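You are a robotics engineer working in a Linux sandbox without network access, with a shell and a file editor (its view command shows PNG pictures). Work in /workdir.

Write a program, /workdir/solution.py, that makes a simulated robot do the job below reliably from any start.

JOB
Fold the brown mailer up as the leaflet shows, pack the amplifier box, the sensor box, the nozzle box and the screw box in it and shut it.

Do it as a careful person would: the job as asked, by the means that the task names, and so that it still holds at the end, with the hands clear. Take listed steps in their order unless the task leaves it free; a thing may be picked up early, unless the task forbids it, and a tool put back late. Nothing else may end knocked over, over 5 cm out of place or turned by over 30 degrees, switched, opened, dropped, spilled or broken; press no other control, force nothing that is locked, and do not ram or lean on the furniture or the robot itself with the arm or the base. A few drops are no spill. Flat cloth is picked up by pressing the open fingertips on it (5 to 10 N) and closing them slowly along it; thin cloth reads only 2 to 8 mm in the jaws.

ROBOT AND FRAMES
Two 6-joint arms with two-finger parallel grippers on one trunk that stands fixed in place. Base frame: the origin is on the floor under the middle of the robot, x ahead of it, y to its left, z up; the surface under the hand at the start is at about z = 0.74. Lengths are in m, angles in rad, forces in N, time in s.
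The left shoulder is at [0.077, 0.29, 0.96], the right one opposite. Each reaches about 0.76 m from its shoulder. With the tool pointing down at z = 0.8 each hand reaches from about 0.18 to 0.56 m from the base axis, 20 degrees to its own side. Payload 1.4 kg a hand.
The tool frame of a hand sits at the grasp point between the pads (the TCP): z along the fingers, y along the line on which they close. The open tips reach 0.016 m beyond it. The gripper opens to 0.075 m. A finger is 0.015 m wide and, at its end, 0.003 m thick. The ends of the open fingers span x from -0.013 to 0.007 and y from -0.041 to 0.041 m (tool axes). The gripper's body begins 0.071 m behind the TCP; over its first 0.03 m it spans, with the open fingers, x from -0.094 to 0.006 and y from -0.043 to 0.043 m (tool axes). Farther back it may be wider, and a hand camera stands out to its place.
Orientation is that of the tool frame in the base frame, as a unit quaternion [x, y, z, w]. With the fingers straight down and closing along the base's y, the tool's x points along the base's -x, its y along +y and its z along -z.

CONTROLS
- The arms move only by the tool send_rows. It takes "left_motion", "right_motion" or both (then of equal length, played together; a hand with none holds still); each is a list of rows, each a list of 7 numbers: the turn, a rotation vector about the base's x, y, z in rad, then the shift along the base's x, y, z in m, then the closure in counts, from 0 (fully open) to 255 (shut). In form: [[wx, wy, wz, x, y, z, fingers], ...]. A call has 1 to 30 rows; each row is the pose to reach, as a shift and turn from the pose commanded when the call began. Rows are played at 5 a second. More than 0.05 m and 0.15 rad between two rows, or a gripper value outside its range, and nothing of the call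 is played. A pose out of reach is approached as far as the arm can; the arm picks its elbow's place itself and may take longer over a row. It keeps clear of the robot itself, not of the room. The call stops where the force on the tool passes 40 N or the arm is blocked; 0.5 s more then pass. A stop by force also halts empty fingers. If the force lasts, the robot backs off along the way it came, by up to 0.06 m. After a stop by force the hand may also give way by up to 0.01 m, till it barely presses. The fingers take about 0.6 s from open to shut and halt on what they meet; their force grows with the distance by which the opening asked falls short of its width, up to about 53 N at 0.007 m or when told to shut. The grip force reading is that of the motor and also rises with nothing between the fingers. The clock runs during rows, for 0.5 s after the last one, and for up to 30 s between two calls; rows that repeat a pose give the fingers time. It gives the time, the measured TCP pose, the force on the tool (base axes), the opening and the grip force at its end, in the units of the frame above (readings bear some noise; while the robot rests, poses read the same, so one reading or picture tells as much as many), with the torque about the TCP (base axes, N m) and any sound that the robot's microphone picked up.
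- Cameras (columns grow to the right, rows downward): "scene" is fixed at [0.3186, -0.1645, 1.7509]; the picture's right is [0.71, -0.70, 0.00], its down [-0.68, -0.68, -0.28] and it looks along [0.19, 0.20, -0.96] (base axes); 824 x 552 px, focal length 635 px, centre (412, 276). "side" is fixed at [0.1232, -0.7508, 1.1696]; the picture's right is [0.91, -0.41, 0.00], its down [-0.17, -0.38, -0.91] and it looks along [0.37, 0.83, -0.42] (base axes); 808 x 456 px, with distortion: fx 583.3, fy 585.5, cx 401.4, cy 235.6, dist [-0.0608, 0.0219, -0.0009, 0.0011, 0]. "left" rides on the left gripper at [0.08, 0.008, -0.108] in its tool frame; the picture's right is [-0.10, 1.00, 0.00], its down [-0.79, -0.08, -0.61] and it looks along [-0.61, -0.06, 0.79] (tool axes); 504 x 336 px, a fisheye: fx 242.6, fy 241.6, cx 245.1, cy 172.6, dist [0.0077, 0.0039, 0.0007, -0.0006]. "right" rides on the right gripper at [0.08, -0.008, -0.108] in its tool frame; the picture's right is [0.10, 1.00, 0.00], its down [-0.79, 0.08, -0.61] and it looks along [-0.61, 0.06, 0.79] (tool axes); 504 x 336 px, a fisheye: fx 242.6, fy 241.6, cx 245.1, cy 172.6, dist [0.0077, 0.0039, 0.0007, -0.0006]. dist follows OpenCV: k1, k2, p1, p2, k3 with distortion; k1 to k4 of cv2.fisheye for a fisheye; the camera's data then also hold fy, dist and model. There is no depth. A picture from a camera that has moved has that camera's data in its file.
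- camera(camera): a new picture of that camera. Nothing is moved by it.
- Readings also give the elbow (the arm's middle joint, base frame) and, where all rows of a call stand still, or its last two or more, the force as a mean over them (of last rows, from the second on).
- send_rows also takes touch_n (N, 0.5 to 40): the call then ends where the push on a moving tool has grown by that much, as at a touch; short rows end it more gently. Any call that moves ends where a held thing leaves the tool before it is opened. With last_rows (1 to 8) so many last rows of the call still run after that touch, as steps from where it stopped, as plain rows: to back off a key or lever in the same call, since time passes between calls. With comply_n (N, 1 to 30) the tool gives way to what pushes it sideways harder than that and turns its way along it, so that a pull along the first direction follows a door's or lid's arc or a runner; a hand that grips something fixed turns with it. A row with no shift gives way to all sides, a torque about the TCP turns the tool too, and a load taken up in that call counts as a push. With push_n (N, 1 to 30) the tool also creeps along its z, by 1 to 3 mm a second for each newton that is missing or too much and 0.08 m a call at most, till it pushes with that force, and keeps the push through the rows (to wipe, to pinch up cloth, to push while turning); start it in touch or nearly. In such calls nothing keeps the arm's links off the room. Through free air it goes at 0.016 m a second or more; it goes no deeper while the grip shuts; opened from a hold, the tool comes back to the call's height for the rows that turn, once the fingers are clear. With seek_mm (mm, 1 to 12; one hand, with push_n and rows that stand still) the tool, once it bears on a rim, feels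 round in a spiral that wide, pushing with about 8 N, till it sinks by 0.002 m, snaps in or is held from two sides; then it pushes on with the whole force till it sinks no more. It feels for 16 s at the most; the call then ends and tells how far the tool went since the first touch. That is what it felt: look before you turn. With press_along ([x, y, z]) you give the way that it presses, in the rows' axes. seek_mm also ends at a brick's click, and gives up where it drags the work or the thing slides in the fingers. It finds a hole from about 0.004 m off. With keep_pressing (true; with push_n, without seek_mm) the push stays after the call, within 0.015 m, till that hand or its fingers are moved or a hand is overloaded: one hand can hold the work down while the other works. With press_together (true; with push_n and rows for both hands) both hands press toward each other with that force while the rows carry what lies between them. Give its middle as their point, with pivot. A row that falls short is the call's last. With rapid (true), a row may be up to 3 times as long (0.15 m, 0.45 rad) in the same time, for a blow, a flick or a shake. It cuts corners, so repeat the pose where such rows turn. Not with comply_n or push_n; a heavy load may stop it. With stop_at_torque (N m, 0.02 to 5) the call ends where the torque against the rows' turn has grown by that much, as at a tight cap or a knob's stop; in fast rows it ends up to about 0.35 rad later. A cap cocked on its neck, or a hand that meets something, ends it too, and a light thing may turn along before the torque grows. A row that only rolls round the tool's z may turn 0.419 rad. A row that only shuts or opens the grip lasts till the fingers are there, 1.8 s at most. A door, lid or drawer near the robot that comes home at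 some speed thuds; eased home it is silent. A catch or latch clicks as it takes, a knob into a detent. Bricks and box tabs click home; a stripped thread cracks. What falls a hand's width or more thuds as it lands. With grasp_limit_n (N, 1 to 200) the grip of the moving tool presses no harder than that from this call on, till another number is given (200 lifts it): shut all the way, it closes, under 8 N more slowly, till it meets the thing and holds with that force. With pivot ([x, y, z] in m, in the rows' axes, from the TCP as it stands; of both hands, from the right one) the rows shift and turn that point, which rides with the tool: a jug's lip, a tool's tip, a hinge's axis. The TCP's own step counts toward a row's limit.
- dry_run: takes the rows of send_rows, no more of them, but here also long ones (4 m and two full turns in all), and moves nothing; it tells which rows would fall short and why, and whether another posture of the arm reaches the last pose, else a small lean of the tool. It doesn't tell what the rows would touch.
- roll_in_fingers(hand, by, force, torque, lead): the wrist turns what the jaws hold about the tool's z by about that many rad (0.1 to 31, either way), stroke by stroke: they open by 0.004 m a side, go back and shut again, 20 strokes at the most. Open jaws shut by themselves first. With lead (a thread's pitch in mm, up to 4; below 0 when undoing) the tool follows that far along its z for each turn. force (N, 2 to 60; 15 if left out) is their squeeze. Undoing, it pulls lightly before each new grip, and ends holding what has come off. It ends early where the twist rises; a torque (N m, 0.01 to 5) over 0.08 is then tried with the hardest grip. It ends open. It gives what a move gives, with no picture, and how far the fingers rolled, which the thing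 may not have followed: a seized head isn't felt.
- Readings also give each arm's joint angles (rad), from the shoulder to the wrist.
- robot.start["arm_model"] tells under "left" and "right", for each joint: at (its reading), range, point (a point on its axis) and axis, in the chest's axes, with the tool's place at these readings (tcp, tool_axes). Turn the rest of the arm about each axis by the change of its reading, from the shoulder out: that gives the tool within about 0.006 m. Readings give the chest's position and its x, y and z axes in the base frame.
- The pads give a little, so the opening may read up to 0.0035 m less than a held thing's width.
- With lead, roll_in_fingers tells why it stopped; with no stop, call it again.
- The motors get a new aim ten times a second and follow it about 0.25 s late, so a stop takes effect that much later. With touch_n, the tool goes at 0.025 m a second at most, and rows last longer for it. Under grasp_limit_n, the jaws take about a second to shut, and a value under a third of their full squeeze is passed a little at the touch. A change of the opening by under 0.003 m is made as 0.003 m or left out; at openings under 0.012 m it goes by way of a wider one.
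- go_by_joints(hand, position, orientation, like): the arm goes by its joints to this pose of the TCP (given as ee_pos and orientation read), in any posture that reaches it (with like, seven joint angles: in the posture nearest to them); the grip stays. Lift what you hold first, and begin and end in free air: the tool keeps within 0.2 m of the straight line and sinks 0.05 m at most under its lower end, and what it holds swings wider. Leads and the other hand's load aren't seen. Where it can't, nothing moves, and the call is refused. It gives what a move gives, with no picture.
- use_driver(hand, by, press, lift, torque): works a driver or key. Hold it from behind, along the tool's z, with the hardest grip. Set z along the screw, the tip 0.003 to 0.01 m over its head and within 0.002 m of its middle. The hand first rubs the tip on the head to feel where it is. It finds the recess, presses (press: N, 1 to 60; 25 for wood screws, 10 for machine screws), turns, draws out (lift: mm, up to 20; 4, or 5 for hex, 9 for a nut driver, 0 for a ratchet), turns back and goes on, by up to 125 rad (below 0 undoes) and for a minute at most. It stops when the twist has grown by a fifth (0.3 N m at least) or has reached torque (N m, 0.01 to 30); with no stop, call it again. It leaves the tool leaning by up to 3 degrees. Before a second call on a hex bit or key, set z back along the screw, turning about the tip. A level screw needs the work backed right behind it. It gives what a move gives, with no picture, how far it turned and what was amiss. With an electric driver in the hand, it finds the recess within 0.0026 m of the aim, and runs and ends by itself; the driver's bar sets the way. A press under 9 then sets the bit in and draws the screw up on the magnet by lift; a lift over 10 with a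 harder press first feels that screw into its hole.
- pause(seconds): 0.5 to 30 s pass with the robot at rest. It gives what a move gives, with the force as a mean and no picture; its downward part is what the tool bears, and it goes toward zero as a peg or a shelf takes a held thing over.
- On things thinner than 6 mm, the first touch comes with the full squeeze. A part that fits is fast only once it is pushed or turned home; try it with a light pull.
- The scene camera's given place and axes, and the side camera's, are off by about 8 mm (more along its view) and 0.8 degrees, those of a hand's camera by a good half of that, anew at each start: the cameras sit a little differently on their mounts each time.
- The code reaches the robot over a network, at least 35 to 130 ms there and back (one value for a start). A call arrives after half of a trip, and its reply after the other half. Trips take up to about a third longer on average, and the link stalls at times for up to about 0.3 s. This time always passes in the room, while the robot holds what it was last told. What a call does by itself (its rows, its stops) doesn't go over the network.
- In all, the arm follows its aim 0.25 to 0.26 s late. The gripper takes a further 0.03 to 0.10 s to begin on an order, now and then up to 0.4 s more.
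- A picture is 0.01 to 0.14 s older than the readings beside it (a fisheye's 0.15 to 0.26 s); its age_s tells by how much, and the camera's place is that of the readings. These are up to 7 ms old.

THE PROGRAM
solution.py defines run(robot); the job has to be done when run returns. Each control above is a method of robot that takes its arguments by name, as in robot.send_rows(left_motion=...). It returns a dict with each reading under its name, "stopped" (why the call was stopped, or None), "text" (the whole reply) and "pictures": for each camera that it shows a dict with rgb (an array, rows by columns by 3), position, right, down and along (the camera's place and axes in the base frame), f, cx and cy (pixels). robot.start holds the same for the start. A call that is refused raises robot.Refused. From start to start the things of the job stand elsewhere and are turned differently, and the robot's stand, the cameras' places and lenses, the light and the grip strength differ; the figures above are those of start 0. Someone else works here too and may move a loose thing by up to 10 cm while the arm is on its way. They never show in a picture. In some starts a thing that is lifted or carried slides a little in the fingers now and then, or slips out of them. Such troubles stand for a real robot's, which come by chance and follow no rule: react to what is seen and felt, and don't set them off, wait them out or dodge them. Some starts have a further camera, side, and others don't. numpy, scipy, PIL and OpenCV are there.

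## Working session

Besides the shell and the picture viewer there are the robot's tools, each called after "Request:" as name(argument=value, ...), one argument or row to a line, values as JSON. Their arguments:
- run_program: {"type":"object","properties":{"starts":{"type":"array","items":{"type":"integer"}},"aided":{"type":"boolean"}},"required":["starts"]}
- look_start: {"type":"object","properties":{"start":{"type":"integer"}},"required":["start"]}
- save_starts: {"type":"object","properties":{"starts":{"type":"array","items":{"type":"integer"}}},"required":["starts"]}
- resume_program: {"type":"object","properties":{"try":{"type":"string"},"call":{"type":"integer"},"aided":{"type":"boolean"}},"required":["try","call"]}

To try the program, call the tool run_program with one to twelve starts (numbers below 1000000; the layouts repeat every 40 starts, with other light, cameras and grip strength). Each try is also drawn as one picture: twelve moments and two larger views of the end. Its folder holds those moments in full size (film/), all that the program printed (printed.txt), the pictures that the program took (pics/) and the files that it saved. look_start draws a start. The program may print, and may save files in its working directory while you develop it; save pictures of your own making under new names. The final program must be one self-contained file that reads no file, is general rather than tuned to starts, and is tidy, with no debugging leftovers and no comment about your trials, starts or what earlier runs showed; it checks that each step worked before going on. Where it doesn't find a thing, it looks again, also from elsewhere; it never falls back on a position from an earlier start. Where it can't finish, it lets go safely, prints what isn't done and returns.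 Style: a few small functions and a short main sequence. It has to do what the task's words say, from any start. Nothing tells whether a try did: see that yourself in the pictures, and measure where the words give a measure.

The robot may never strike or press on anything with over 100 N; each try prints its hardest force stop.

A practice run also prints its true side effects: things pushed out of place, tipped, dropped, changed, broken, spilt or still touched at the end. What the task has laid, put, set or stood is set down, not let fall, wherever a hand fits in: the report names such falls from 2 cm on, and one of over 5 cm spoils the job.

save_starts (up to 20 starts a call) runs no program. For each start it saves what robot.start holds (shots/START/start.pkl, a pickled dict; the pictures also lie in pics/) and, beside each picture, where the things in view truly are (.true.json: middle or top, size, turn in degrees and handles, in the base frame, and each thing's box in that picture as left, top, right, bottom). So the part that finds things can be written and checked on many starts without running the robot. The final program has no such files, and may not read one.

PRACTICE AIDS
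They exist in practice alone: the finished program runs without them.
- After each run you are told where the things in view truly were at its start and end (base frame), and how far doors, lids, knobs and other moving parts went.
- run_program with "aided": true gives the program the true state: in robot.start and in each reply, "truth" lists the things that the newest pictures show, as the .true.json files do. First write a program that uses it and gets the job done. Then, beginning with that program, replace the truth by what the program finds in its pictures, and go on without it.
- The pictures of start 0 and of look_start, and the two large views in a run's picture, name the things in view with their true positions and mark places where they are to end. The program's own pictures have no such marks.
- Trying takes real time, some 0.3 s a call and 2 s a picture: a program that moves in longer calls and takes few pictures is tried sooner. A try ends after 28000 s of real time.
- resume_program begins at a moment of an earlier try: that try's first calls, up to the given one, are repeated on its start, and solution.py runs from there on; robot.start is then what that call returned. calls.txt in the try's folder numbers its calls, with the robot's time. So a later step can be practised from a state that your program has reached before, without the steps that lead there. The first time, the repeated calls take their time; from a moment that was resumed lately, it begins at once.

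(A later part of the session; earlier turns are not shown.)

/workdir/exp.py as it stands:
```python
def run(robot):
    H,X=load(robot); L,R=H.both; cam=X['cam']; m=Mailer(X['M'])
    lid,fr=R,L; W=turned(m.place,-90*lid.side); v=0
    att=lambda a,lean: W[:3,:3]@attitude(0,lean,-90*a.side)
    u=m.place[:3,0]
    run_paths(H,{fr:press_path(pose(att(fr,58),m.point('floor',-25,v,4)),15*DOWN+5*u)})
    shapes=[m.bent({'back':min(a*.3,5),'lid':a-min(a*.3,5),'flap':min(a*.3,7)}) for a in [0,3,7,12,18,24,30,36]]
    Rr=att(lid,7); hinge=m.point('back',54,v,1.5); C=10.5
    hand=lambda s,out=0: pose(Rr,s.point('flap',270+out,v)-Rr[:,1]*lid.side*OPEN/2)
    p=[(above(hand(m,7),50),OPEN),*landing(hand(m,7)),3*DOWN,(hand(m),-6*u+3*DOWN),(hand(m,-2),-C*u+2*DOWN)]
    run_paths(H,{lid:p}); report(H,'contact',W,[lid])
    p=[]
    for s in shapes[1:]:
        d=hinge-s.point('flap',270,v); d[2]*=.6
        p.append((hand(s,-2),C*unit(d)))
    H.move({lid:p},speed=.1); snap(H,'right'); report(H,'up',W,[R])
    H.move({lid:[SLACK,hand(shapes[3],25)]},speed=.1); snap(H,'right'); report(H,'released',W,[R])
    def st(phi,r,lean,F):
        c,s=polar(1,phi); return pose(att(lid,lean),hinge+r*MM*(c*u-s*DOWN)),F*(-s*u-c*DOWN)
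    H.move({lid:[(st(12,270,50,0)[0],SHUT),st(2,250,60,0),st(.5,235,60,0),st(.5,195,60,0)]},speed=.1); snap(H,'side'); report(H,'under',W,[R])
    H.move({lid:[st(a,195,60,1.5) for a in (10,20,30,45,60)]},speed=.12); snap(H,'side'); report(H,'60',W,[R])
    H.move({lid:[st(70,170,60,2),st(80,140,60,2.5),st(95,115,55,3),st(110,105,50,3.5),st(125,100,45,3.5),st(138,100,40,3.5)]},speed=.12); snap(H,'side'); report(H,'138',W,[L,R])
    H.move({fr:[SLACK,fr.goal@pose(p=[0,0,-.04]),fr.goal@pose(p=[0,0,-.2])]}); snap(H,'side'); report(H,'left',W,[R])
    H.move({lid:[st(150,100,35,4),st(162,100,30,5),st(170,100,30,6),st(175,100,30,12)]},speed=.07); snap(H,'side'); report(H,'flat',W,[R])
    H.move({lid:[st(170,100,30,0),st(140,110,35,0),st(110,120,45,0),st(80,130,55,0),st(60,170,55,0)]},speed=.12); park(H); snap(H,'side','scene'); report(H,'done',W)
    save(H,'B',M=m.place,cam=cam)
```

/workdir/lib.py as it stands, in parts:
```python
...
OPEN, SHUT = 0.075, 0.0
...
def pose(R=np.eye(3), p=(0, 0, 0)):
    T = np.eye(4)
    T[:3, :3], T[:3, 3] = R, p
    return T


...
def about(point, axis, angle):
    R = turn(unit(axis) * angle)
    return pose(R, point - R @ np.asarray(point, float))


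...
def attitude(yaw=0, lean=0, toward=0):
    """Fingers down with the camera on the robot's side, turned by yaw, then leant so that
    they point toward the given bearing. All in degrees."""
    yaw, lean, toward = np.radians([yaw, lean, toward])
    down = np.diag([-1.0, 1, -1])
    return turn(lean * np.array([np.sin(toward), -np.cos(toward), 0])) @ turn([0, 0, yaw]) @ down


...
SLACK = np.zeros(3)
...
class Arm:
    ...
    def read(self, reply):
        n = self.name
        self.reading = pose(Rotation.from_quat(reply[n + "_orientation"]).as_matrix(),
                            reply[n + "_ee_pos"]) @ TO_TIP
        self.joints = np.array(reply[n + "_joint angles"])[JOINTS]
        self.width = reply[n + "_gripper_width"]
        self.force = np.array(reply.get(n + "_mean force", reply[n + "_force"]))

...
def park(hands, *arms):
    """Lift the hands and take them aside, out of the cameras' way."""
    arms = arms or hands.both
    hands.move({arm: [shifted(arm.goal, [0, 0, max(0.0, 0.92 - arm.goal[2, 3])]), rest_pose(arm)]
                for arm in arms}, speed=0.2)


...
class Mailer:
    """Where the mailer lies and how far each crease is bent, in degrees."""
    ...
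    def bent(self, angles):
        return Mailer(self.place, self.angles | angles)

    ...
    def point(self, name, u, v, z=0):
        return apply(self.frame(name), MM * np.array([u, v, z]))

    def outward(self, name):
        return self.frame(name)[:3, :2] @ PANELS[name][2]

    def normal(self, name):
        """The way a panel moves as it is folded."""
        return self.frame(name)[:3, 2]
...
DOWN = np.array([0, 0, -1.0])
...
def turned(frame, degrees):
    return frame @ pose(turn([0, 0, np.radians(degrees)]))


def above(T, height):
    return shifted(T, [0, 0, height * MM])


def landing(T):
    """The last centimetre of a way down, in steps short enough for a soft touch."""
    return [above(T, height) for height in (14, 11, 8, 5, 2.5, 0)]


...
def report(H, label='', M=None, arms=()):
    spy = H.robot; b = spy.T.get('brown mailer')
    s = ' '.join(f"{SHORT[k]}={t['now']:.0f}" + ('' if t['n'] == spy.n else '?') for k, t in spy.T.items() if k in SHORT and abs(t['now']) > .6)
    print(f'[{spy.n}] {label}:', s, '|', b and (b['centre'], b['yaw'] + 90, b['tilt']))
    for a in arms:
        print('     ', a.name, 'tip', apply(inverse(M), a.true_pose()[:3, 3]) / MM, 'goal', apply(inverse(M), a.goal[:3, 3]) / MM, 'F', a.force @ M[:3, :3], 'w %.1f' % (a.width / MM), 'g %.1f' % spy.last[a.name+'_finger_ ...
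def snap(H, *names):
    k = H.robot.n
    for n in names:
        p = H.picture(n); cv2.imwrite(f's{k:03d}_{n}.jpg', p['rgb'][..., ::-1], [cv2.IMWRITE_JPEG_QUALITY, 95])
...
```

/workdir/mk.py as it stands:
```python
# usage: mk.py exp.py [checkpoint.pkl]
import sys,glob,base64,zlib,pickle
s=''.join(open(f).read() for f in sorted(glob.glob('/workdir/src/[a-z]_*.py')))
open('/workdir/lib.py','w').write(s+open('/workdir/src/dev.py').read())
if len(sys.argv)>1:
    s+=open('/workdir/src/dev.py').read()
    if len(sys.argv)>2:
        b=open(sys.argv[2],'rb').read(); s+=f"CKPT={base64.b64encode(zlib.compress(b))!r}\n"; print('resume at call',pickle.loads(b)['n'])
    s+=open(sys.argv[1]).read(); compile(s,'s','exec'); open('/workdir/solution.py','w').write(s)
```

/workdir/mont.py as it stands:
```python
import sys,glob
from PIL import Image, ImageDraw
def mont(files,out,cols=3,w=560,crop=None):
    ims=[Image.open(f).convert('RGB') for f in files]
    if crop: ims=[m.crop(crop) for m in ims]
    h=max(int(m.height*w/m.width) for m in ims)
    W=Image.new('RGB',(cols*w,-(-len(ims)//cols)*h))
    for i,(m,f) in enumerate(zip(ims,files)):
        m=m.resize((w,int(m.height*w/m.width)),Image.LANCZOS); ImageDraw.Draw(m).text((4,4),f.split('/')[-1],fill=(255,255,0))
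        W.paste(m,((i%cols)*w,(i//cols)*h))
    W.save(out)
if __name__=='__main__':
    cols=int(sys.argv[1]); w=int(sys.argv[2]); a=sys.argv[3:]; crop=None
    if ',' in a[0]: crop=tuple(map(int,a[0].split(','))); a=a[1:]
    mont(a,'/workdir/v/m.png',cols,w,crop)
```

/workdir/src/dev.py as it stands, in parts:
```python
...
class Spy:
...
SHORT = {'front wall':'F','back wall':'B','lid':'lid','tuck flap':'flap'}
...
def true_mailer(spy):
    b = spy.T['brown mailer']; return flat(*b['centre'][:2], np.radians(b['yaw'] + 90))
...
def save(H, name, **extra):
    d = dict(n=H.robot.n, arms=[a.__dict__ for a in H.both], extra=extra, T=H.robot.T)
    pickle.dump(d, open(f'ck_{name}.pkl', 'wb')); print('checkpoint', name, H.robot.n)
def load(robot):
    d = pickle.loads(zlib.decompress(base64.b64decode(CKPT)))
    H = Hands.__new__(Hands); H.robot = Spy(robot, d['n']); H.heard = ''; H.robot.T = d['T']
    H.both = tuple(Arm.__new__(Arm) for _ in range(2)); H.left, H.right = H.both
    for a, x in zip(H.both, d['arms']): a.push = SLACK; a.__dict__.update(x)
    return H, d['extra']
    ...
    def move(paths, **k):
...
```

Request:
resume_program(
  try="036_start8",
  call=63,
  aided=true,
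)

```text
start 8: the program ran to its end; ended at 139 s after 22 calls; force stops 0; side effects: none; picture: runs/041_start8/film.png
truly, at the start (base frame, m): brown mailer middle [0.401, 0.007, 0.741], turned -88.0 degrees; amplifier box middle [0.462, 0.265, 0.749], turned 133.0 degrees; brown mailer inside top [0.405, 0.007, 0.743], turned -88.0 degrees; sensor box middle [0.324, 0.325, 0.749], turned 123.0 degrees; nozzle box middle [0.532, -0.334, 0.749], turned -128.0 degrees; screw box middle [0.513, -0.239, 0.749], turned -66.0 degrees; brown mailer left front ear middle [0.315, 0.118, 0.741], turned to -0.0 degrees (shut 90.0, open 0.0); brown mailer left wall top middle [0.396, 0.162, 0.741], turned to 0.0 degrees (shut 90.0, open 0.0); brown mailer left inner wall middle [0.395, 0.194, 0.741], turned to 0.0 degrees (shut 90.0, open 0.0); brown mailer left outer wall middle [0.397, 0.13, 0.741], turned to -0.0 degrees (shut 90.0, open 0.0); brown mailer front wall middle [0.318, 0.005, 0.741], turned to 0.0 degrees (shut 90.0, open 0.0); brown mailer left back ear middle [0.479, 0.123, 0.741], turned to 0.0 degrees (shut 90.0, open 0.0); brown mailer back wall middle [0.484, 0.01, 0.741], turned to -0.0 degrees (shut 90.0, open 0.0); blue t-shirt middle [0.478, -0.602, 0.73], its own corners (two of the hem, then the upper outer ends) [[0.555, -0.418, 0.722], [0.627, -0.493, 0.722], [0.454, -0.602, 0.733], [0.508, -0.618, 0.729]], the middle of its top edge [0.684, -0.715, 0.732], 29% lying open; brown mailer right front ear middle [0.322, -0.109, 0.741], turned to -0.0 degrees (shut 90.0, open 0.0); brown mailer left lid wing middle [0.562, 0.115, 0.741], turned to 0.0 degrees (shut 90.0, open 0.0)
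truly, at the end (base frame, m): brown mailer middle [0.428, 0.053, 0.741], turned 179.0 degrees; amplifier box middle [0.468, 0.269, 0.749], turned 144.0 degrees; brown mailer inside top [0.428, 0.049, 0.743], turned 179.0 degrees; sensor box middle [0.324, 0.325, 0.749], turned 123.0 degrees; nozzle box middle [0.532, -0.334, 0.749], turned -128.0 degrees; screw box middle [0.515, -0.231, 0.749], turned -66.0 degrees; brown mailer right front ear middle [0.316, 0.136, 0.742], turned to 0.1 degrees (shut 90.0, open 0.0); blue t-shirt middle [0.478, -0.602, 0.73], its own corners (two of the hem, then the upper outer ends) [[0.555, -0.418, 0.722], [0.627, -0.493, 0.722], [0.454, -0.602, 0.733], [0.508, -0.618, 0.729]], the middle of its top edge [0.684, -0.715, 0.732], 29% lying open; brown mailer front wall middle [0.429, 0.136, 0.742], turned to 0.1 degrees (shut 90.0, open 0.0); brown mailer right inner wall middle [0.242, 0.055, 0.742], turned to 0.0 degrees (shut 90.0, open 0.0); spare lead coupler middle [0.238, 0.848, 0.807], turned 0.0 degrees; brown mailer right wall top middle [0.274, 0.055, 0.742], turned to 0.0 degrees (shut 90.0, open 0.0); brown mailer right outer wall middle [0.306, 0.054, 0.742], turned to 0.0 degrees (shut 90.0, open 0.0); brown mailer tuck flap middle [0.428, 0.029, 0.922], turned to -1.3 degrees (shut 90.0, open 0.0)
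truly, parts that move: brown mailer left front ear turns from 90 (shut) to 0 (open) degrees: -0 at the start, -0 to 0.1 on the way, 0.1 at the end; brown mailer left wall top turns from 90 (shut) to 0 (open) degrees: 0 at the start, -0.1 to 0 on the way, -0.1 at the end; brown mailer left inner wall turns from 90 (shut) to 0 (open) degrees: 0 at the start, 0 to 0 on the way, 0 at the end; brown mailer left outer wall turns from 90 (shut) to 0 (open) degrees: -0 at the start, -0 to 0.1 on the way, 0.1 at the end; brown mailer front wall turns from 90 (shut) to 0 (open) degrees: 0 at the start, 0 to 0.1 on the way, 0.1 at the end; brown mailer left back ear turns from 90 (shut) to 0 (open) degrees: 0 at the start, -1 to 0.1 on the way, -1 at the end; brown mailer back wall turns from 90 (shut) to 0 (open) degrees: -0 at the start, -0 to 140 on the way, 79.6 at the end; brown mailer right front ear turns from 90 (shut) to 0 (open) degrees: -0 at the start, -0 to 0.1 on the way, 0.1 at the end
[67] contact:  | ([0.432, 0.058, 0.741], 269.0, 0)
      right tip [  -3.4 -227.2    2.4] goal [   0.  -230.8    4.6] F [ -7.9 -12.2   1.3] w 75.0 g 2.4 rot 1.1
[69] up: B=4 lid=33 flap=7 | ([0.432, 0.058, 0.741], 269.0, 0)
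      right tip [  -2.6 -192.7  104.6] goal [   0.  -197.8  106.5] F [-0.7 -7.5  0.2] w 75.0 g 2.4 rot 0.4
[71] released: lid=8 | ([0.432, 0.058, 0.741], 269.0, 0)
      right tip [  -1.  -253.9   51.2] goal [   0.  -252.9   51.1] F [1.  0.6 1.5] w 74.5 g 0.1 rot 0.7
[73] under: lid=8 | ([0.432, 0.058, 0.741], 269.0, 0)
      right tip [  -3.3 -248.9    0.8] goal [   0.  -249.     3.2] F [-3.2  1.3  0.3] w 0.0 g 39.3 rot 0.7
[75] 60: B=38 lid=31 flap=3 | ([0.432, 0.058, 0.741], 269.0, 0)
      right tip [  -0.8 -151.4  169.1] goal [   0.  -151.5  170.4] F [ 7.5 -4.5 -2.5] w 0.0 g 39.0 rot 0.5
[77] 138: B=127 lid=26 flap=1 | ([0.432, 0.058, 0.741], 269.0, 0)
      left tip [-2.8 24.2 -4.3] goal [-0. 25.  4.] F [ 0.9  1.8 12.6] w 0.0 g 39.6 rot 1.0
      right tip [-1.7 29.6 71.7] goal [-0.  20.3 68.4] F [-7.2 -4.7  3.3] w 0.0 g 38.9 rot 1.9
[79] left: B=128 lid=24 flap=1 | ([0.432, 0.058, 0.741], 269.0, 0)
      right tip [-1.4 29.7 71.9] goal [-0.  20.3 68.4] F [-4.3 -3.   1.8] w 0.0 g 39.6 rot 2.0
[81] flat: B=140 lid=58 flap=-12 | ([0.432, 0.058, 0.741], 269.0, 0)
      right tip [ 0.8 52.6 16.5] goal [-0.  45.6 10.2] F [ 0.3 -0.1 13.6] w 0.0 g 39.6 rot 1.7
[85] done: Lbe=-1? B=80? lid=28? Rbe=-1? flap=-1 | ([0.428, 0.053, 0.741], 269.0, 0)
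checkpoint B 85
```

```bash
cd /workdir; python3 - <<'E'
s=open('exp.py').read()
s=s.replace("st(70,170,60,2),st(80,140,60,2.5),st(95,115,55,3),st(110,105,50,3.5),st(125,100,45,3.5),st(138,100,40,3.5)","st(68,170,60,2),st(75,130,60,2.5),st(85,95,55,3.5),st(100,76,50,4.5),st(115,72,45,5),st(132,70,40,5)")
s=s.replace("st(150,100,35,4),st(162,100,30,5),st(170,100,30,6),st(175,100,30,12)","st(145,64,35,5.5),st(158,56,30,7),st(168,52,30,8),st(173,52,30,13)")
s=s.replace("st(170,100,30,0),st(140,110,35,0),st(110,120,45,0),st(80,130,55,0),st(60,170,55,0)","st(165,52,30,0),st(140,55,35,0),st(110,65,45,0),st(80,90,55,0),st(55,130,55,0)")
s=s.replace("snap(H,'side'); report(H,'under',W,[R])","").replace("; report(H,'contact',W,[lid])","").replace("snap(H,'right'); report(H,'up',W,[R])","")
open('exp.py','w').write(s)
E
python3 mk.py exp.py runs/036_start8/ck_A.pkl
```

```text
resume at call 63
```

Request:
resume_program(
  try="036_start8",
  call=63,
  aided=true,
)

```text
start 8: the program ran to its end; ended at 137 s after 20 calls; force stops 0; side effects: none; picture: runs/042_start8/film.png
truly, at the start (base frame, m): brown mailer middle [0.401, 0.007, 0.741], turned -88.0 degrees; amplifier box middle [0.462, 0.265, 0.749], turned 133.0 degrees; brown mailer inside top [0.405, 0.007, 0.743], turned -88.0 degrees; sensor box middle [0.324, 0.325, 0.749], turned 123.0 degrees; nozzle box middle [0.532, -0.334, 0.749], turned -128.0 degrees; screw box middle [0.513, -0.239, 0.749], turned -66.0 degrees; brown mailer left front ear middle [0.315, 0.118, 0.741], turned to -0.0 degrees (shut 90.0, open 0.0); brown mailer left wall top middle [0.396, 0.162, 0.741], turned to 0.0 degrees (shut 90.0, open 0.0); brown mailer left inner wall middle [0.395,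 0.194, 0.741], turned to 0.0 degrees (shut 90.0, open 0.0); brown mailer left outer wall middle [0.397, 0.13, 0.741], turned to -0.0 degrees (shut 90.0, open 0.0); brown mailer front wall middle [0.318, 0.005, 0.741], turned to 0.0 degrees (shut 90.0, open 0.0); brown mailer left back ear middle [0.479, 0.123, 0.741], turned to 0.0 degrees (shut 90.0, open 0.0); brown mailer back wall middle [0.484, 0.01, 0.741], turned to -0.0 degrees (shut 90.0, open 0.0); blue t-shirt middle [0.478, -0.602, 0.73], its own corners (two of the hem, then the upper outer ends) [[0.555, -0.418, 0.722], [0.627, -0.493, 0.722], [0.454, -0.602, 0.733], [0.508, -0.618, 0.729]], the middle of its top edge [0.684, -0.715, 0.732], 29% lying open; brown mailer right front ear middle [0.322, -0.109, 0.741], turned to -0.0 degrees (shut 90.0, open 0.0); brown mailer left lid wing middle [0.562, 0.115, 0.741], turned to 0.0 degrees (shut 90.0, open 0.0)
truly, at the end (base frame, m): brown mailer middle [0.43, 0.046, 0.741], turned 179.0 degrees; amplifier box middle [0.468, 0.269, 0.749], turned 144.0 degrees; brown mailer inside top [0.429, 0.042, 0.743], turned 179.0 degrees; sensor box middle [0.324, 0.325, 0.749], turned 123.0 degrees; nozzle box middle [0.532, -0.334, 0.749], turned -128.0 degrees; screw box middle [0.514, -0.232, 0.749], turned -66.0 degrees; blue t-shirt middle [0.478, -0.602, 0.73], its own corners (two of the hem, then the upper outer ends) [[0.555, -0.418, 0.722], [0.627, -0.493, 0.722], [0.454, -0.602, 0.733], [0.508, -0.618, 0.729]], the middle of its top edge [0.684, -0.715, 0.732], 29% lying open; brown mailer right front ear middle [0.318, 0.13, 0.742], turned to 0.2 degrees (shut 90.0, open 0.0); brown mailer front wall middle [0.431, 0.128, 0.742], turned to 0.3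 degrees (shut 90.0, open 0.0); spare lead coupler middle [0.238, 0.848, 0.807], turned 0.0 degrees; brown mailer right inner wall middle [0.243, 0.05, 0.742], turned to 0.0 degrees (shut 90.0, open 0.0); brown mailer right wall top middle [0.275, 0.049, 0.742], turned to 0.0 degrees (shut 90.0, open 0.0)
truly, parts that move: brown mailer left front ear turns from 90 (shut) to 0 (open) degrees: -0 at the start, -0 to 0.2 on the way, 0.2 at the end; brown mailer left wall top turns from 90 (shut) to 0 (open) degrees: 0 at the start, -0.1 to 0 on the way, -0.1 at the end; brown mailer left inner wall turns from 90 (shut) to 0 (open) degrees: 0 at the start, 0 to 0 on the way, 0 at the end; brown mailer left outer wall turns from 90 (shut) to 0 (open) degrees: -0 at the start, -0 to 0.2 on the way, 0 at the end; brown mailer front wall turns from 90 (shut) to 0 (open) degrees: 0 at the start, 0 to 0.3 on the way, 0.3 at the end; brown mailer left back ear turns from 90 (shut) to 0 (open) degrees: 0 at the start, -10.2 to 0.2 on the way, -2.1 at the end; brown mailer back wall turns from 90 (shut) to 0 (open) degrees: -0 at the start, -0 to 142.7 on the way, 80.8 at the end; brown mailer right front ear turns from 90 (shut) to 0 (open) degrees: -0 at the start, -0 to 0.2 on the way, 0.2 at the end
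[70] released: lid=8 | ([0.432, 0.06, 0.741], 269.0, 0)
      right tip [  -1.5 -253.    50.7] goal [   0.  -252.9   51.1] F [0.8 1.6 2.1] w 74.5 g 0.1 rot 0.4
[73] 60: B=37 lid=32 flap=3 | ([0.432, 0.059, 0.741], 269.0, 0)
      right tip [  -1.8 -151.3  168.3] goal [   0.  -151.5  170.4] F [ 0.9 -1.9 -3.4] w 0.0 g 39.2 rot 0.6
[75] 138: B=127 lid=22 flap=1 | ([0.432, 0.059, 0.741], 269.0, 0)
      left tip [-2.9 24.3 -4.1] goal [-0. 25.  4.] F [-1.   2.7 13.9] w 0.0 g 39.2 rot 1.0
      right tip [-0.3  6.5 60.6] goal [-0.  -7.2 53.5] F [-8.4 -4.6  3.4] w 0.0 g 39.5 rot 3.0
[77] left: B=128 lid=21 flap=1 | ([0.432, 0.059, 0.741], 269.0, 0)
      right tip [-1.   7.2 60.6] goal [-0.  -7.2 53.5] F [-5.3 -4.3  2.5] w 0.0 g 39.6 rot 3.0
[79] flat: Lbe=-10 B=143 lid=52 Rbe=-10 flap=-4 | ([0.431, 0.059, 0.741], 269.0, 0)
      right tip [-0.2 13.3 27.6] goal [ 0.  -2.4  7.8] F [-1.1 -1.3 19.3] w 0.0 g 39.5 rot 4.6
[83] done: Lbe=-2? B=81? lid=25? Rbe=-2? flap=-1? | ([0.43, 0.046, 0.741], 269.0, 0)
checkpoint B 83
```

```bash
cd /workdir; ls runs/042_start8/*.jpg; python3 mont.py 2 760 150,0,750,400 runs/042_start8/s07[2468]_side.jpg
```

```text
runs/042_start8/s069_right.jpg
runs/042_start8/s072_side.jpg
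runs/042_start8/s074_side.jpg
runs/042_start8/s076_side.jpg
runs/042_start8/s078_side.jpg
runs/042_start8/s081_scene.jpg
runs/042_start8/s081_side.jpg
```

View /workdir/v/m.png

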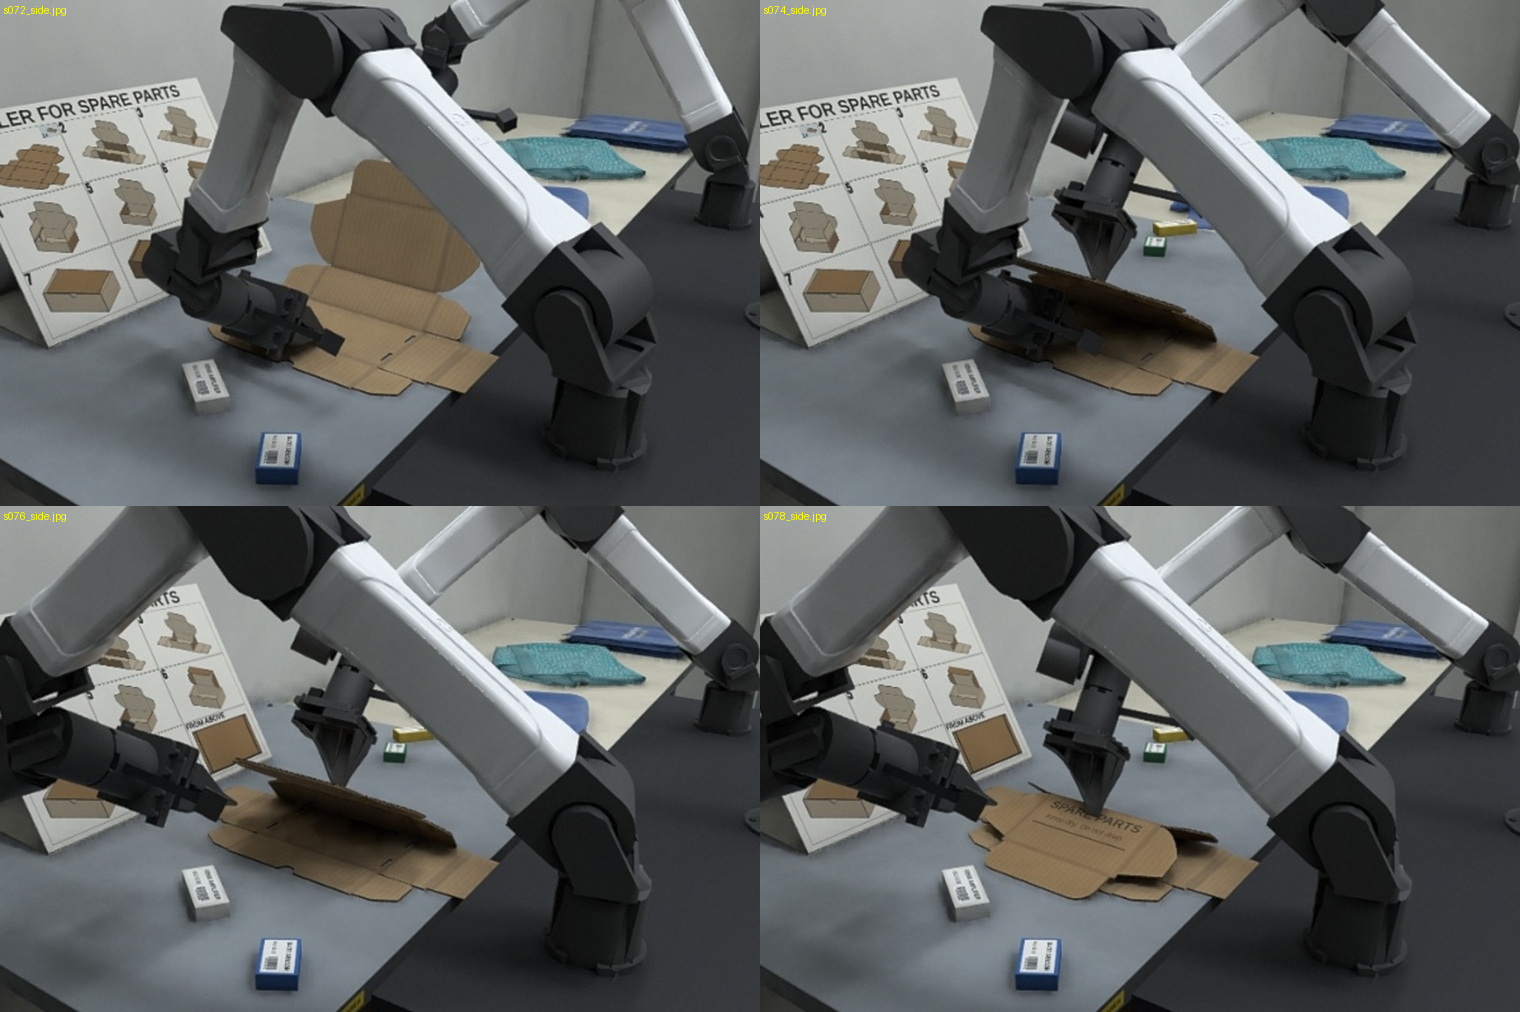

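```bash
cd /workdir; python3 - <<'E'
s=open('exp.py').read()
s=s.replace("def st(phi,r,lean,F):","def st(phi,r,lean,F,mu=0):").replace("F*(-s*u-c*DOWN)","F*(-s*u-c*DOWN-mu*(c*u-s*DOWN))")
s=s.replace("st(68,170,60,2),st(75,130,60,2.5),st(85,95,55,3.5),st(100,76,50,4.5),st(115,72,45,5),st(132,70,40,5)","st(68,170,60,2,.5),st(75,130,60,2.5,.5),st(80,95,60,3.5,.5),st(84,65,60,5,.5),st(88,46,60,7,.5),st(100,46,55,8),st(115,46,48,8),st(130,46,40,8)")
s=s.replace("st(145,64,35,5.5),st(158,56,30,7),st(168,52,30,8),st(173,52,30,13)","st(140,46,35,9),st(150,46,30,11),st(160,46,30,13),st(165,46,30,15)")
s=s.replace("st(165,52,30,0),st(140,55,35,0),st(110,65,45,0)","st(150,46,30,3),st(130,50,35,0),st(105,60,45,0)")
s=s.replace("snap(H,'side'); report(H,'60',W,[R])","")
open('exp.py','w').write(s)
E
python3 mk.py exp.py runs/036_start8/ck_A.pkl
```

```text
resume at call 63
```

Request:
resume_program(
  try="036_start8",
  call=63,
  aided=true,
)

```text
start 8: the program ran to its end; ended at 138 s after 19 calls; force stops 0; side effects: none; picture: runs/043_start8/film.png
truly, at the start (base frame, m): brown mailer middle [0.401, 0.007, 0.741], turned -88.0 degrees; amplifier box middle [0.462, 0.265, 0.749], turned 133.0 degrees; brown mailer inside top [0.405, 0.007, 0.743], turned -88.0 degrees; sensor box middle [0.324, 0.325, 0.749], turned 123.0 degrees; nozzle box middle [0.532, -0.334, 0.749], turned -128.0 degrees; screw box middle [0.513, -0.239, 0.749], turned -66.0 degrees; brown mailer left front ear middle [0.315, 0.118, 0.741], turned to -0.0 degrees (shut 90.0, open 0.0); brown mailer left wall top middle [0.396, 0.162, 0.741], turned to 0.0 degrees (shut 90.0, open 0.0); brown mailer left inner wall middle [0.395, 0.194, 0.741], turned to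 0.0 degrees (shut 90.0, open 0.0); brown mailer left outer wall middle [0.397, 0.13, 0.741], turned to -0.0 degrees (shut 90.0, open 0.0); brown mailer front wall middle [0.318, 0.005, 0.741], turned to 0.0 degrees (shut 90.0, open 0.0); brown mailer left back ear middle [0.479, 0.123, 0.741], turned to 0.0 degrees (shut 90.0, open 0.0); brown mailer back wall middle [0.484, 0.01, 0.741], turned to -0.0 degrees (shut 90.0, open 0.0); blue t-shirt middle [0.478, -0.602, 0.73], its own corners (two of the hem, then the upper outer ends) [[0.555, -0.418, 0.722], [0.627, -0.493, 0.722], [0.454, -0.602, 0.733], [0.508, -0.618, 0.729]], the middle of its top edge [0.684, -0.715, 0.732], 29% lying open; brown mailer right front ear middle [0.322, -0.109, 0.741], turned to -0.0 degrees (shut 90.0, open 0.0); brown mailer left lid wing middle [0.562, 0.115, 0.741], turned to 0.0 degrees (shut 90.0, open 0.0)
truly, at the end (base frame, m): brown mailer middle [0.435, 0.082, 0.741], turned 178.0 degrees; amplifier box middle [0.468, 0.269, 0.749], turned 144.0 degrees; brown mailer inside top [0.435, 0.078, 0.743], turned 178.0 degrees; sensor box middle [0.324, 0.325, 0.749], turned 123.0 degrees; nozzle box middle [0.532, -0.334, 0.749], turned -128.0 degrees; screw box middle [0.515, -0.232, 0.749], turned -66.0 degrees; brown mailer right front ear middle [0.324, 0.167, 0.742], turned to 0.4 degrees (shut 90.0, open 0.0); blue t-shirt middle [0.478, -0.602, 0.73], its own corners (two of the hem, then the upper outer ends) [[0.555, -0.418, 0.722], [0.627, -0.493, 0.722], [0.454, -0.602, 0.733], [0.508, -0.618, 0.729]], the middle of its top edge [0.684, -0.715, 0.732], 29% lying open; brown mailer front wall middle [0.437, 0.165, 0.742], turned to 0.4 degrees (shut 90.0, open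 0.0); brown mailer right inner wall middle [0.248, 0.088, 0.742], turned to -0.0 degrees (shut 90.0, open 0.0); brown mailer right wall top middle [0.28, 0.087, 0.742], turned to 0.0 degrees (shut 90.0, open 0.0); brown mailer right outer wall middle [0.312, 0.086, 0.742], turned to 0.0 degrees (shut 90.0, open 0.0); brown mailer right lid wing middle [0.33, 0.021, 0.852], turned to 0.1 degrees (shut 90.0, open 0.0); spare lead coupler middle [0.238, 0.848, 0.807], turned 0.0 degrees
truly, parts that move: brown mailer left front ear turns from 90 (shut) to 0 (open) degrees: -0 at the start, -0 to 0.4 on the way, 0.4 at the end; brown mailer left wall top turns from 90 (shut) to 0 (open) degrees: 0 at the start, -0.1 to 0 on the way, -0.1 at the end; brown mailer left inner wall turns from 90 (shut) to 0 (open) degrees: 0 at the start, 0 to 0 on the way, 0 at the end; brown mailer left outer wall turns from 90 (shut) to 0 (open) degrees: -0 at the start, -0 to 0.1 on the way, 0 at the end; brown mailer front wall turns from 90 (shut) to 0 (open) degrees: 0 at the start, 0 to 0.4 on the way, 0.4 at the end; brown mailer left back ear turns from 90 (shut) to 0 (open) degrees: 0 at the start, -8.9 to 0.1 on the way, -0.3 at the end; brown mailer back wall turns from 90 (shut) to 0 (open) degrees: -0 at the start, -0 to 142 on the way, 79.7 at the end; brown mailer right front ear turns from 90 (shut) to 0 (open) degrees: -0 at the start, -0 to 0.4 on the way, 0.4 at the end
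[70] released: lid=6 | ([0.432, 0.061, 0.741], 269.0, 0)
      right tip [  -0.6 -252.4   51.6] goal [   0.  -252.9   51.1] F [1.2 0.6 1.9] w 74.5 g 0.1 rot 0.3
[74] 138: Lbe=-1 B=135 lid=11 Rbe=-1 flap=1 | ([0.432, 0.061, 0.741], 269.0, 0)
      left tip [-4.4 24.1 -4.3] goal [-0. 25.  4.] F [-1.   3.6 13.6] w 0.0 g 39.1 rot 1.1
      right tip [-4.8 -9.2 40.7] goal [  0.  -24.4  36.7] F [-5.9 -4.4  4.2] w 0.0 g 39.5 rot 2.9
[76] left: Lbe=-1 B=135 lid=11 Rbe=-1 flap=1 | ([0.432, 0.061, 0.741], 269.0, 0)
      right tip [-4.8 -9.3 40.6] goal [  0.  -24.4  36.7] F [-5.1 -5.2  3.6] w 0.0 g 39.6 rot 3.0
[78] flat: Lbe=-9 B=142 lid=11 Rbe=-9 flap=1 | ([0.435, 0.076, 0.741], 269.0, 0)
      right tip [-2.2  8.3 31.5] goal [ 0.  -9.6 13.4] F [-4.1 -5.3 18.3] w 0.0 g 39.5 rot 4.6
[82] done: B=80? lid=10? flap=1? | ([0.435, 0.082, 0.741], 268.0, 0)
checkpoint B 82
```

```bash
cd /workdir
cat >> src/dev.py <<'E'
KEYS = {'F':'front','B':'back','lid':'lid','flap':'flap'}
for _s,_g in (('L',1),('R',-1)):
    for _a,_b in (('fe','front ear'),('be','back ear'),('o','outer'),('t','top'),('i','inner'),('w','wing')): KEYS[_s+_a]=(_b,_g)
def truth(H, *cams):
    snap(H, *(cams or ('scene','side'))); spy=H.robot
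    return Mailer(true_mailer(spy), {KEYS[SHORT[k]]: t['now'] for k, t in spy.T.items() if k in SHORT})
E
cat > exp.py <<'E'
def touch(shape, panel, spot, R, force=0, drag=0):
    return pose(R, shape.point(panel, *spot)), force*(shape.normal(panel) - drag*shape.outward(panel))
def run(robot):
    H,X=load(robot); L,R=H.both; cam=X['cam']; m=truth(H); m=m.bent({'back':80,'lid':10,'flap':1})
    lid,fr=R,L; W=turned(m.place,-90*lid.side); v=0
    att=lambda a,lean: W[:3,:3]@attitude(0,lean,-90*a.side)
    u=m.place[:3,0]
    Rp=W[:3,:3]@attitude(0,10,0)
    G=pose(Rp,m.point('flap',238,0,1.5))
    st=lambda phi,r,lean,F=0,mu=0: touch(m.bent({'front':phi}),'front',(-54-r,0),att(fr,lean),F,mu)
    H.move({lid:[(above(G@pose(p=[0,0,-.05]),20),OPEN)],fr:[(st(25,110,60)[0],SHUT)]},speed=.2)
    H.move({lid:[G,SHUT,G,above(G,25)]}); snap(H,'side'); report(H,'lifted',W,[R])
    H.move({fr:[st(3,80,60),st(4,42,60)]},speed=.08)
    H.move({lid:[above(G,7),.03,OPEN,G@pose(p=[0,0,-.06])]}); snap(H,'side'); report(H,'propped',W,[L])
    T=pose(W[:3,:3]@attitude(0,20,15*lid.side*1),m.point('floor',8,0,4))
    H.move({lid:[(T@pose(p=[0,0,-.235]),SHUT),T@pose(p=[0,0,-.06]),above(T,25)]})
    H.move({lid:[above(T,20),above(T,17),*landing(T),16*DOWN-3*u]},speed=.07); snap(H,'side'); report(H,'held',W,[L,R])
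    for S in ([st(10,44,60,3),st(20,46,60,6),st(35,47,60,7),st(50,47,60,7.5)],[st(70,47,60,7.5),st(90,47,60,7.5),st(110,47,60,7.5)],[st(125,47,58,8),st(140,47,55,9)]):
        H.move({fr:S},speed=.07); snap(H,'side'); report(H,'fold',W,[L,R])
    H.move({fr:[st(125,47,58,2),st(100,47,60,0),st(70,55,60,0),st(50,100,60,0)]},speed=.1)
    H.move({lid:[SLACK,T@pose(p=[0,0,-.235])]}); park(H); snap(H,'side','scene'); report(H,'done',W)
    save(H,'F',M=m.place,cam=cam)
E
python3 mk.py exp.py runs/043_start8/ck_B.pkl
```

```text
resume at call 82
```

Request:
resume_program(
  try="043_start8",
  call=82,
  aided=true,
)

```text
start 8: the program ran to its end; ended at 168 s after 22 calls; force stops 0; side effects: none; picture: runs/044_start8/film.png
truly, at the start (base frame, m): brown mailer middle [0.401, 0.007, 0.741], turned -88.0 degrees; amplifier box middle [0.462, 0.265, 0.749], turned 133.0 degrees; brown mailer inside top [0.405, 0.007, 0.743], turned -88.0 degrees; sensor box middle [0.324, 0.325, 0.749], turned 123.0 degrees; nozzle box middle [0.532, -0.334, 0.749], turned -128.0 degrees; screw box middle [0.513, -0.239, 0.749], turned -66.0 degrees; brown mailer left front ear middle [0.315, 0.118, 0.741], turned to -0.0 degrees (shut 90.0, open 0.0); brown mailer left wall top middle [0.396, 0.162, 0.741], turned to 0.0 degrees (shut 90.0, open 0.0); brown mailer left inner wall middle [0.395, 0.194, 0.741], turned to 0.0 degrees (shut 90.0, open 0.0); brown mailer left outer wall middle [0.397, 0.13, 0.741], turned to -0.0 degrees (shut 90.0, open 0.0); brown mailer front wall middle [0.318, 0.005, 0.741], turned to 0.0 degrees (shut 90.0, open 0.0); brown mailer left back ear middle [0.479, 0.123, 0.741], turned to 0.0 degrees (shut 90.0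, open 0.0); brown mailer back wall middle [0.484, 0.01, 0.741], turned to -0.0 degrees (shut 90.0, open 0.0); blue t-shirt middle [0.478, -0.602, 0.73], its own corners (two of the hem, then the upper outer ends) [[0.555, -0.418, 0.722], [0.627, -0.493, 0.722], [0.454, -0.602, 0.733], [0.508, -0.618, 0.729]], the middle of its top edge [0.684, -0.715, 0.732], 29% lying open; brown mailer right front ear middle [0.322, -0.109, 0.741], turned to -0.0 degrees (shut 90.0, open 0.0); brown mailer left lid wing middle [0.562, 0.115, 0.741], turned to 0.0 degrees (shut 90.0, open 0.0)
truly, at the end (base frame, m): brown mailer middle [0.435, 0.084, 0.741], turned 178.0 degrees; amplifier box middle [0.466, 0.235, 0.749], turned 144.0 degrees; brown mailer inside top [0.435, 0.08, 0.743], turned 178.0 degrees; sensor box middle [0.324, 0.325, 0.749], turned 123.0 degrees; nozzle box middle [0.532, -0.334, 0.749], turned -128.0 degrees; screw box middle [0.515, -0.232, 0.749], turned -66.0 degrees; brown mailer right front ear middle [0.325, 0.17, 0.742], turned to 0.4 degrees (shut 90.0, open 0.0); blue t-shirt middle [0.478, -0.602, 0.73], its own corners (two of the hem, then the upper outer ends) [[0.555, -0.418, 0.722], [0.627, -0.493, 0.722], [0.454, -0.602, 0.733], [0.508, -0.618, 0.729]], the middle of its top edge [0.684, -0.715, 0.732], 29% lying open; brown mailer front wall middle [0.438, 0.167, 0.742], turned to 0.4 degrees (shut 90.0, open 0.0); brown mailer right inner wall middle [0.248, 0.092, 0.742], turned to -0.0 degrees (shut 90.0, open 0.0); brown mailer right wall top middle [0.28, 0.09, 0.742], turned to 0.0 degrees (shut 90.0, open 0.0); brown mailer right outer wall middle [0.312, 0.089, 0.742], turned to 0.0 degrees (shut 90.0, open 0.0); brown mailer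 right lid wing middle [0.329, 0.018, 0.851], turned to 0.1 degrees (shut 90.0, open 0.0); spare lead coupler middle [0.238, 0.848, 0.807], turned 0.0 degrees
truly, parts that move: brown mailer left front ear turns from 90 (shut) to 0 (open) degrees: -0 at the start, -0 to 0.4 on the way, 0.4 at the end; brown mailer left wall top turns from 90 (shut) to 0 (open) degrees: 0 at the start, -0.1 to 0 on the way, -0.1 at the end; brown mailer left inner wall turns from 90 (shut) to 0 (open) degrees: 0 at the start, 0 to 0 on the way, 0 at the end; brown mailer left outer wall turns from 90 (shut) to 0 (open) degrees: -0 at the start, -0 to 0.1 on the way, 0 at the end; brown mailer front wall turns from 90 (shut) to 0 (open) degrees: 0 at the start, 0 to 0.4 on the way, 0.4 at the end; brown mailer left back ear turns from 90 (shut) to 0 (open) degrees: 0 at the start, -8.9 to 0.1 on the way, -0.3 at the end; brown mailer back wall turns from 90 (shut) to 0 (open) degrees: -0 at the start, -0 to 142 on the way, 76.8 at the end; brown mailer right front ear turns from 90 (shut) to 0 (open) degrees: -0 at the start, -0 to 0.4 on the way, 0.4 at the end
[87] lifted: B=74 lid=10 | ([0.434, 0.079, 0.752], 267.0, 5)
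      right tip [ -5.2 -68.7 198.5] goal [  0.  -63.7 209.6] F [-4.3 -2.3 -3.6] w 2.1 g 50.9 rot 2.6
[90] propped: B=77 lid=10 | ([0.435, 0.084, 0.741], 268.0, 0)
      left tip [-0.5 96.   5.3] goal [ 0.  96.   2.9] F [ 5.4  2.4 -1.2] w 0.0 g 39.3 rot 0.8
[93] held: B=77 lid=10 | ([0.435, 0.084, 0.741], 268.0, 0)
      left tip [-1.3 95.1  5. ] goal [ 0.  96.   2.9] F [ 3.7  2.9 -1. ] w 0.0 g 39.0 rot 0.8
      right tip [-5.6 -5.9 -0.3] goal [ 0. -8.  4.] F [-0.5 -1.2 17.6] w 0.0 g 34.9 rot 0.9
[95] fold: B=77 lid=10 | ([0.435, 0.084, 0.741], 268.0, 0)
      left tip [-2.4 64.1 63.5] goal [ 0.  85.4 36.5] F [ 7.9  4.3 -3.6] w 0.0 g 39.3 rot 6.8
      right tip [-5.6 -5.9 -0.3] goal [ 0. -8.  4.] F [ 0.8  0.3 19.2] w 0.0 g 34.4 rot 0.9
  TXT 96 ['left hand out of reach, approached as far as the arm can: row 1 (row 1: the arm would meet the other arm; short by 0.007 m and 0.017 rad)']
[97] fold: B=77 lid=10 | ([0.435, 0.084, 0.741], 268.0, 0)
      left tip [-3.1 64.2 62.7] goal [-3.1 64.2 62.7] F [ 5.8  2.5 -2.5] w 0.0 g 39.2 rot 0.0
      right tip [-5.6 -5.9 -0.3] goal [ 0. -8.  4.] F [ 0.  -0.5 18.8] w 0.0 g 35.0 rot 0.9
  TXT 98 ['left hand out of reach, approached as far as the arm can: row 1 (row 1: the arm would meet the other arm; short by 0.013 m and 0.052 rad)']
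[99] fold: B=77 lid=10 | ([0.435, 0.084, 0.741], 268.0, 0)
      left tip [-3.7 62.6 62.2] goal [-3.7 62.6 62.2] F [ 4.8  3.  -3.1] w 0.0 g 39.2 rot 0.0
      right tip [-5.6 -5.9 -0.3] goal [ 0. -8.  4.] F [-0.7 -1.4 18.6] w 0.0 g 34.6 rot 0.9
  TXT 100 ['left hand out of reach, approached as far as the arm can: row 1 (row 1: the arm would meet the other arm; short by 0.014 m and 0.07 rad)']
[104] done: B=77? lid=10? | ([0.435, 0.084, 0.741], 268.0, 0)
checkpoint F 104
```

```bash
cd /workdir; python3 - <<'E'
s=open('exp.py').read()
s=s.replace("(-54-r,0)","(-54-r,-30*lid.side)").replace("above(G,25)","about(G[:3,3],m.place[:3,1],.1)@above(G,35)")
s=s.replace("attitude(0,20,15*lid.side*1),m.point('floor',8,0,4)","attitude(0,28,0),m.point('floor',12,10*lid.side,4)").replace("16*DOWN-3*u","16*DOWN-2*u")
s=s.replace("T@pose(p=[0,0,-.235])","above(T,215)").replace("T@pose(p=[0,0,-.06]),","")
s=s.replace("above(G,7)","above(G,10)")
open('exp.py','w').write(s)
E
python3 mk.py exp.py runs/043_start8/ck_B.pkl
```

```text
resume at call 82
```

Request:
resume_program(
  try="043_start8",
  call=82,
  aided=true,
)

```text
start 8: the program ran to its end; ended at 171 s after 22 calls; force stops 0; side effects: none; picture: runs/045_start8/film.png
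truly, at the start (base frame, m): brown mailer middle [0.401, 0.007, 0.741], turned -88.0 degrees; amplifier box middle [0.462, 0.265, 0.749], turned 133.0 degrees; brown mailer inside top [0.405, 0.007, 0.743], turned -88.0 degrees; sensor box middle [0.324, 0.325, 0.749], turned 123.0 degrees; nozzle box middle [0.532, -0.334, 0.749], turned -128.0 degrees; screw box middle [0.513, -0.239, 0.749], turned -66.0 degrees; brown mailer left front ear middle [0.315, 0.118, 0.741], turned to -0.0 degrees (shut 90.0, open 0.0); brown mailer left wall top middle [0.396, 0.162, 0.741], turned to 0.0 degrees (shut 90.0, open 0.0); brown mailer left inner wall middle [0.395, 0.194, 0.741], turned to 0.0 degrees (shut 90.0, open 0.0); brown mailer left outer wall middle [0.397, 0.13, 0.741], turned to -0.0 degrees (shut 90.0, open 0.0); brown mailer front wall middle [0.318, 0.005, 0.741], turned to 0.0 degrees (shut 90.0, open 0.0); brown mailer left back ear middle [0.479, 0.123, 0.741], turned to 0.0 degrees (shut 90.0, open 0.0); brown mailer back wall middle [0.484, 0.01, 0.741], turned to -0.0 degrees (shut 90.0, open 0.0); blue t-shirt middle [0.478, -0.602, 0.73], its own corners (two of the hem, then the upper outer ends) [[0.555, -0.418, 0.722], [0.627, -0.493, 0.722], [0.454, -0.602, 0.733], [0.508, -0.618, 0.729]], the middle of its top edge [0.684, -0.715, 0.732], 29% lying open; brown mailer right front ear middle [0.322, -0.109, 0.741], turned to -0.0 degrees (shut 90.0, open 0.0); brown mailer left lid wing middle [0.562, 0.115, 0.741], turned to 0.0 degrees (shut 90.0, open 0.0)
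truly, at the end (base frame, m): brown mailer middle [0.44, 0.087, 0.741], turned 177.0 degrees; amplifier box middle [0.466, 0.239, 0.749], turned 142.0 degrees; brown mailer inside top [0.44, 0.083, 0.743], turned 177.0 degrees; sensor box middle [0.324, 0.325, 0.749], turned 123.0 degrees; nozzle box middle [0.532, -0.334, 0.749], turned -128.0 degrees; screw box middle [0.515, -0.232, 0.749], turned -66.0 degrees; brown mailer right front ear middle [0.331, 0.174, 0.742], turned to 0.4 degrees (shut 90.0, open 0.0); blue t-shirt middle [0.478, -0.602, 0.73], its own corners (two of the hem, then the upper outer ends) [[0.555, -0.418, 0.722], [0.627, -0.493, 0.722], [0.454, -0.602, 0.733], [0.508, -0.618, 0.729]], the middle of its top edge [0.684, -0.715, 0.732], 29% lying open; brown mailer front wall middle [0.444, 0.169, 0.742], turned to 0.4 degrees (shut 90.0, open 0.0); brown mailer right inner wall middle [0.254, 0.096, 0.742], turned to -0.0 degrees (shut 90.0, open 0.0); brown mailer right wall top middle [0.285, 0.094, 0.742], turned to 0.0 degrees (shut 90.0, open 0.0); brown mailer right outer wall middle [0.318, 0.093, 0.742], turned to 0.0 degrees (shut 90.0, open 0.0); brown mailer right lid wing middle [0.333, 0.015, 0.85], turned to 0.1 degrees (shut 90.0, open 0.0); spare lead coupler middle [0.238, 0.848, 0.807], turned 0.0 degrees
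truly, parts that move: brown mailer left front ear turns from 90 (shut) to 0 (open) degrees: -0 at the start, -0 to 0.4 on the way, 0.4 at the end; brown mailer left wall top turns from 90 (shut) to 0 (open) degrees: 0 at the start, -0.1 to 0 on the way, -0.1 at the end; brown mailer left inner wall turns from 90 (shut) to 0 (open) degrees: 0 at the start, 0 to 0.1 on the way, 0.1 at the end; brown mailer left outer wall turns from 90 (shut) to 0 (open) degrees: -0 at the start, -0 to 0.4 on the way, 0.2 at the end; brown mailer front wall turns from 90 (shut) to 0 (open) degrees: 0 at the start, 0 to 0.4 on the way, 0.4 at the end; brown mailer left back ear turns from 90 (shut) to 0 (open) degrees: 0 at the start, -0.3 to 0 on the way, -0.3 at the end; brown mailer back wall turns from 90 (shut) to 0 (open) degrees: -0 at the start, -0 to 75.9 on the way, 75.9 at the end; brown mailer right front ear turns from 90 (shut) to 0 (open) degrees: -0 at the start, -0 to 0.4 on the way, 0.4 at the end
[87] lifted: B=69 lid=9 flap=-1 | ([0.43, 0.088, 0.764], 268.0, 8)
      right tip [ -3.7 -70.7 213.4] goal [  0.  -67.2 219.4] F [7.5 7.5 2.7] w 2.1 g 50.9 rot 0.4
[90] propped: B=76 lid=10 | ([0.44, 0.087, 0.741], 267.0, 0)
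      left tip [29.1 95.1  6.3] goal [30.  96.   2.9] F [ 3.9  2.3 -1.7] w 0.0 g 39.3 rot 1.1
[93] held: B=76 lid=10 | ([0.44, 0.087, 0.741], 267.0, 0)
      left tip [28.8 95.1  5.9] goal [30.  96.   2.9] F [ 3.6  2.7 -1.1] w 0.0 g 39.1 rot 1.1
      right tip [-15.  -10.8   1.4] goal [-10. -12.   4.] F [ 2.2  2.3 19.8] w 0.0 g 38.9 rot 0.6
[95] fold: B=76 lid=10 | ([0.44, 0.087, 0.741], 267.0, 0)
      left tip [28.5 62.7 64.9] goal [30.  85.4 36.5] F [ 6.5  2.1 -2.4] w 0.0 g 39.2 rot 6.7
      right tip [-15.3 -11.8   0.8] goal [-10. -12.   4.] F [ 2.   1.2 18.9] w 0.0 g 39.0 rot 0.6
[97] fold: B=76 lid=10 | ([0.44, 0.087, 0.741], 267.0, 0)
      left tip [19.8 21.5 44. ] goal [30.  39.3 46.2] F [ 5.1  2.  -2.2] w 0.0 g 39.4 rot 3.1
      right tip [-15.2 -11.6   0.9] goal [-10. -12.   4.] F [ 0.7  1.  18.5] w 0.0 g 39.2 rot 0.6
[99] fold: B=76 lid=10 | ([0.44, 0.087, 0.741], 267.0, 0)
      left tip [15.6 12.   8.3] goal [30.  19.  32.9] F [-0.2  0.5 -0.4] w 0.0 g 39.3 rot 3.1
      right tip [-15.2 -11.6   0.9] goal [-10. -12.   4.] F [ 1.8  1.9 20. ] w 0.0 g 39.8 rot 0.6
[104] done: B=76? lid=10? | ([0.44, 0.087, 0.741], 267.0, 0)
checkpoint F 104
```

```bash
cd /workdir; python3 mont.py 2 700 150,0,750,400 runs/045_start8/s08[69]_side.jpg
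```

```text
(no output)
```

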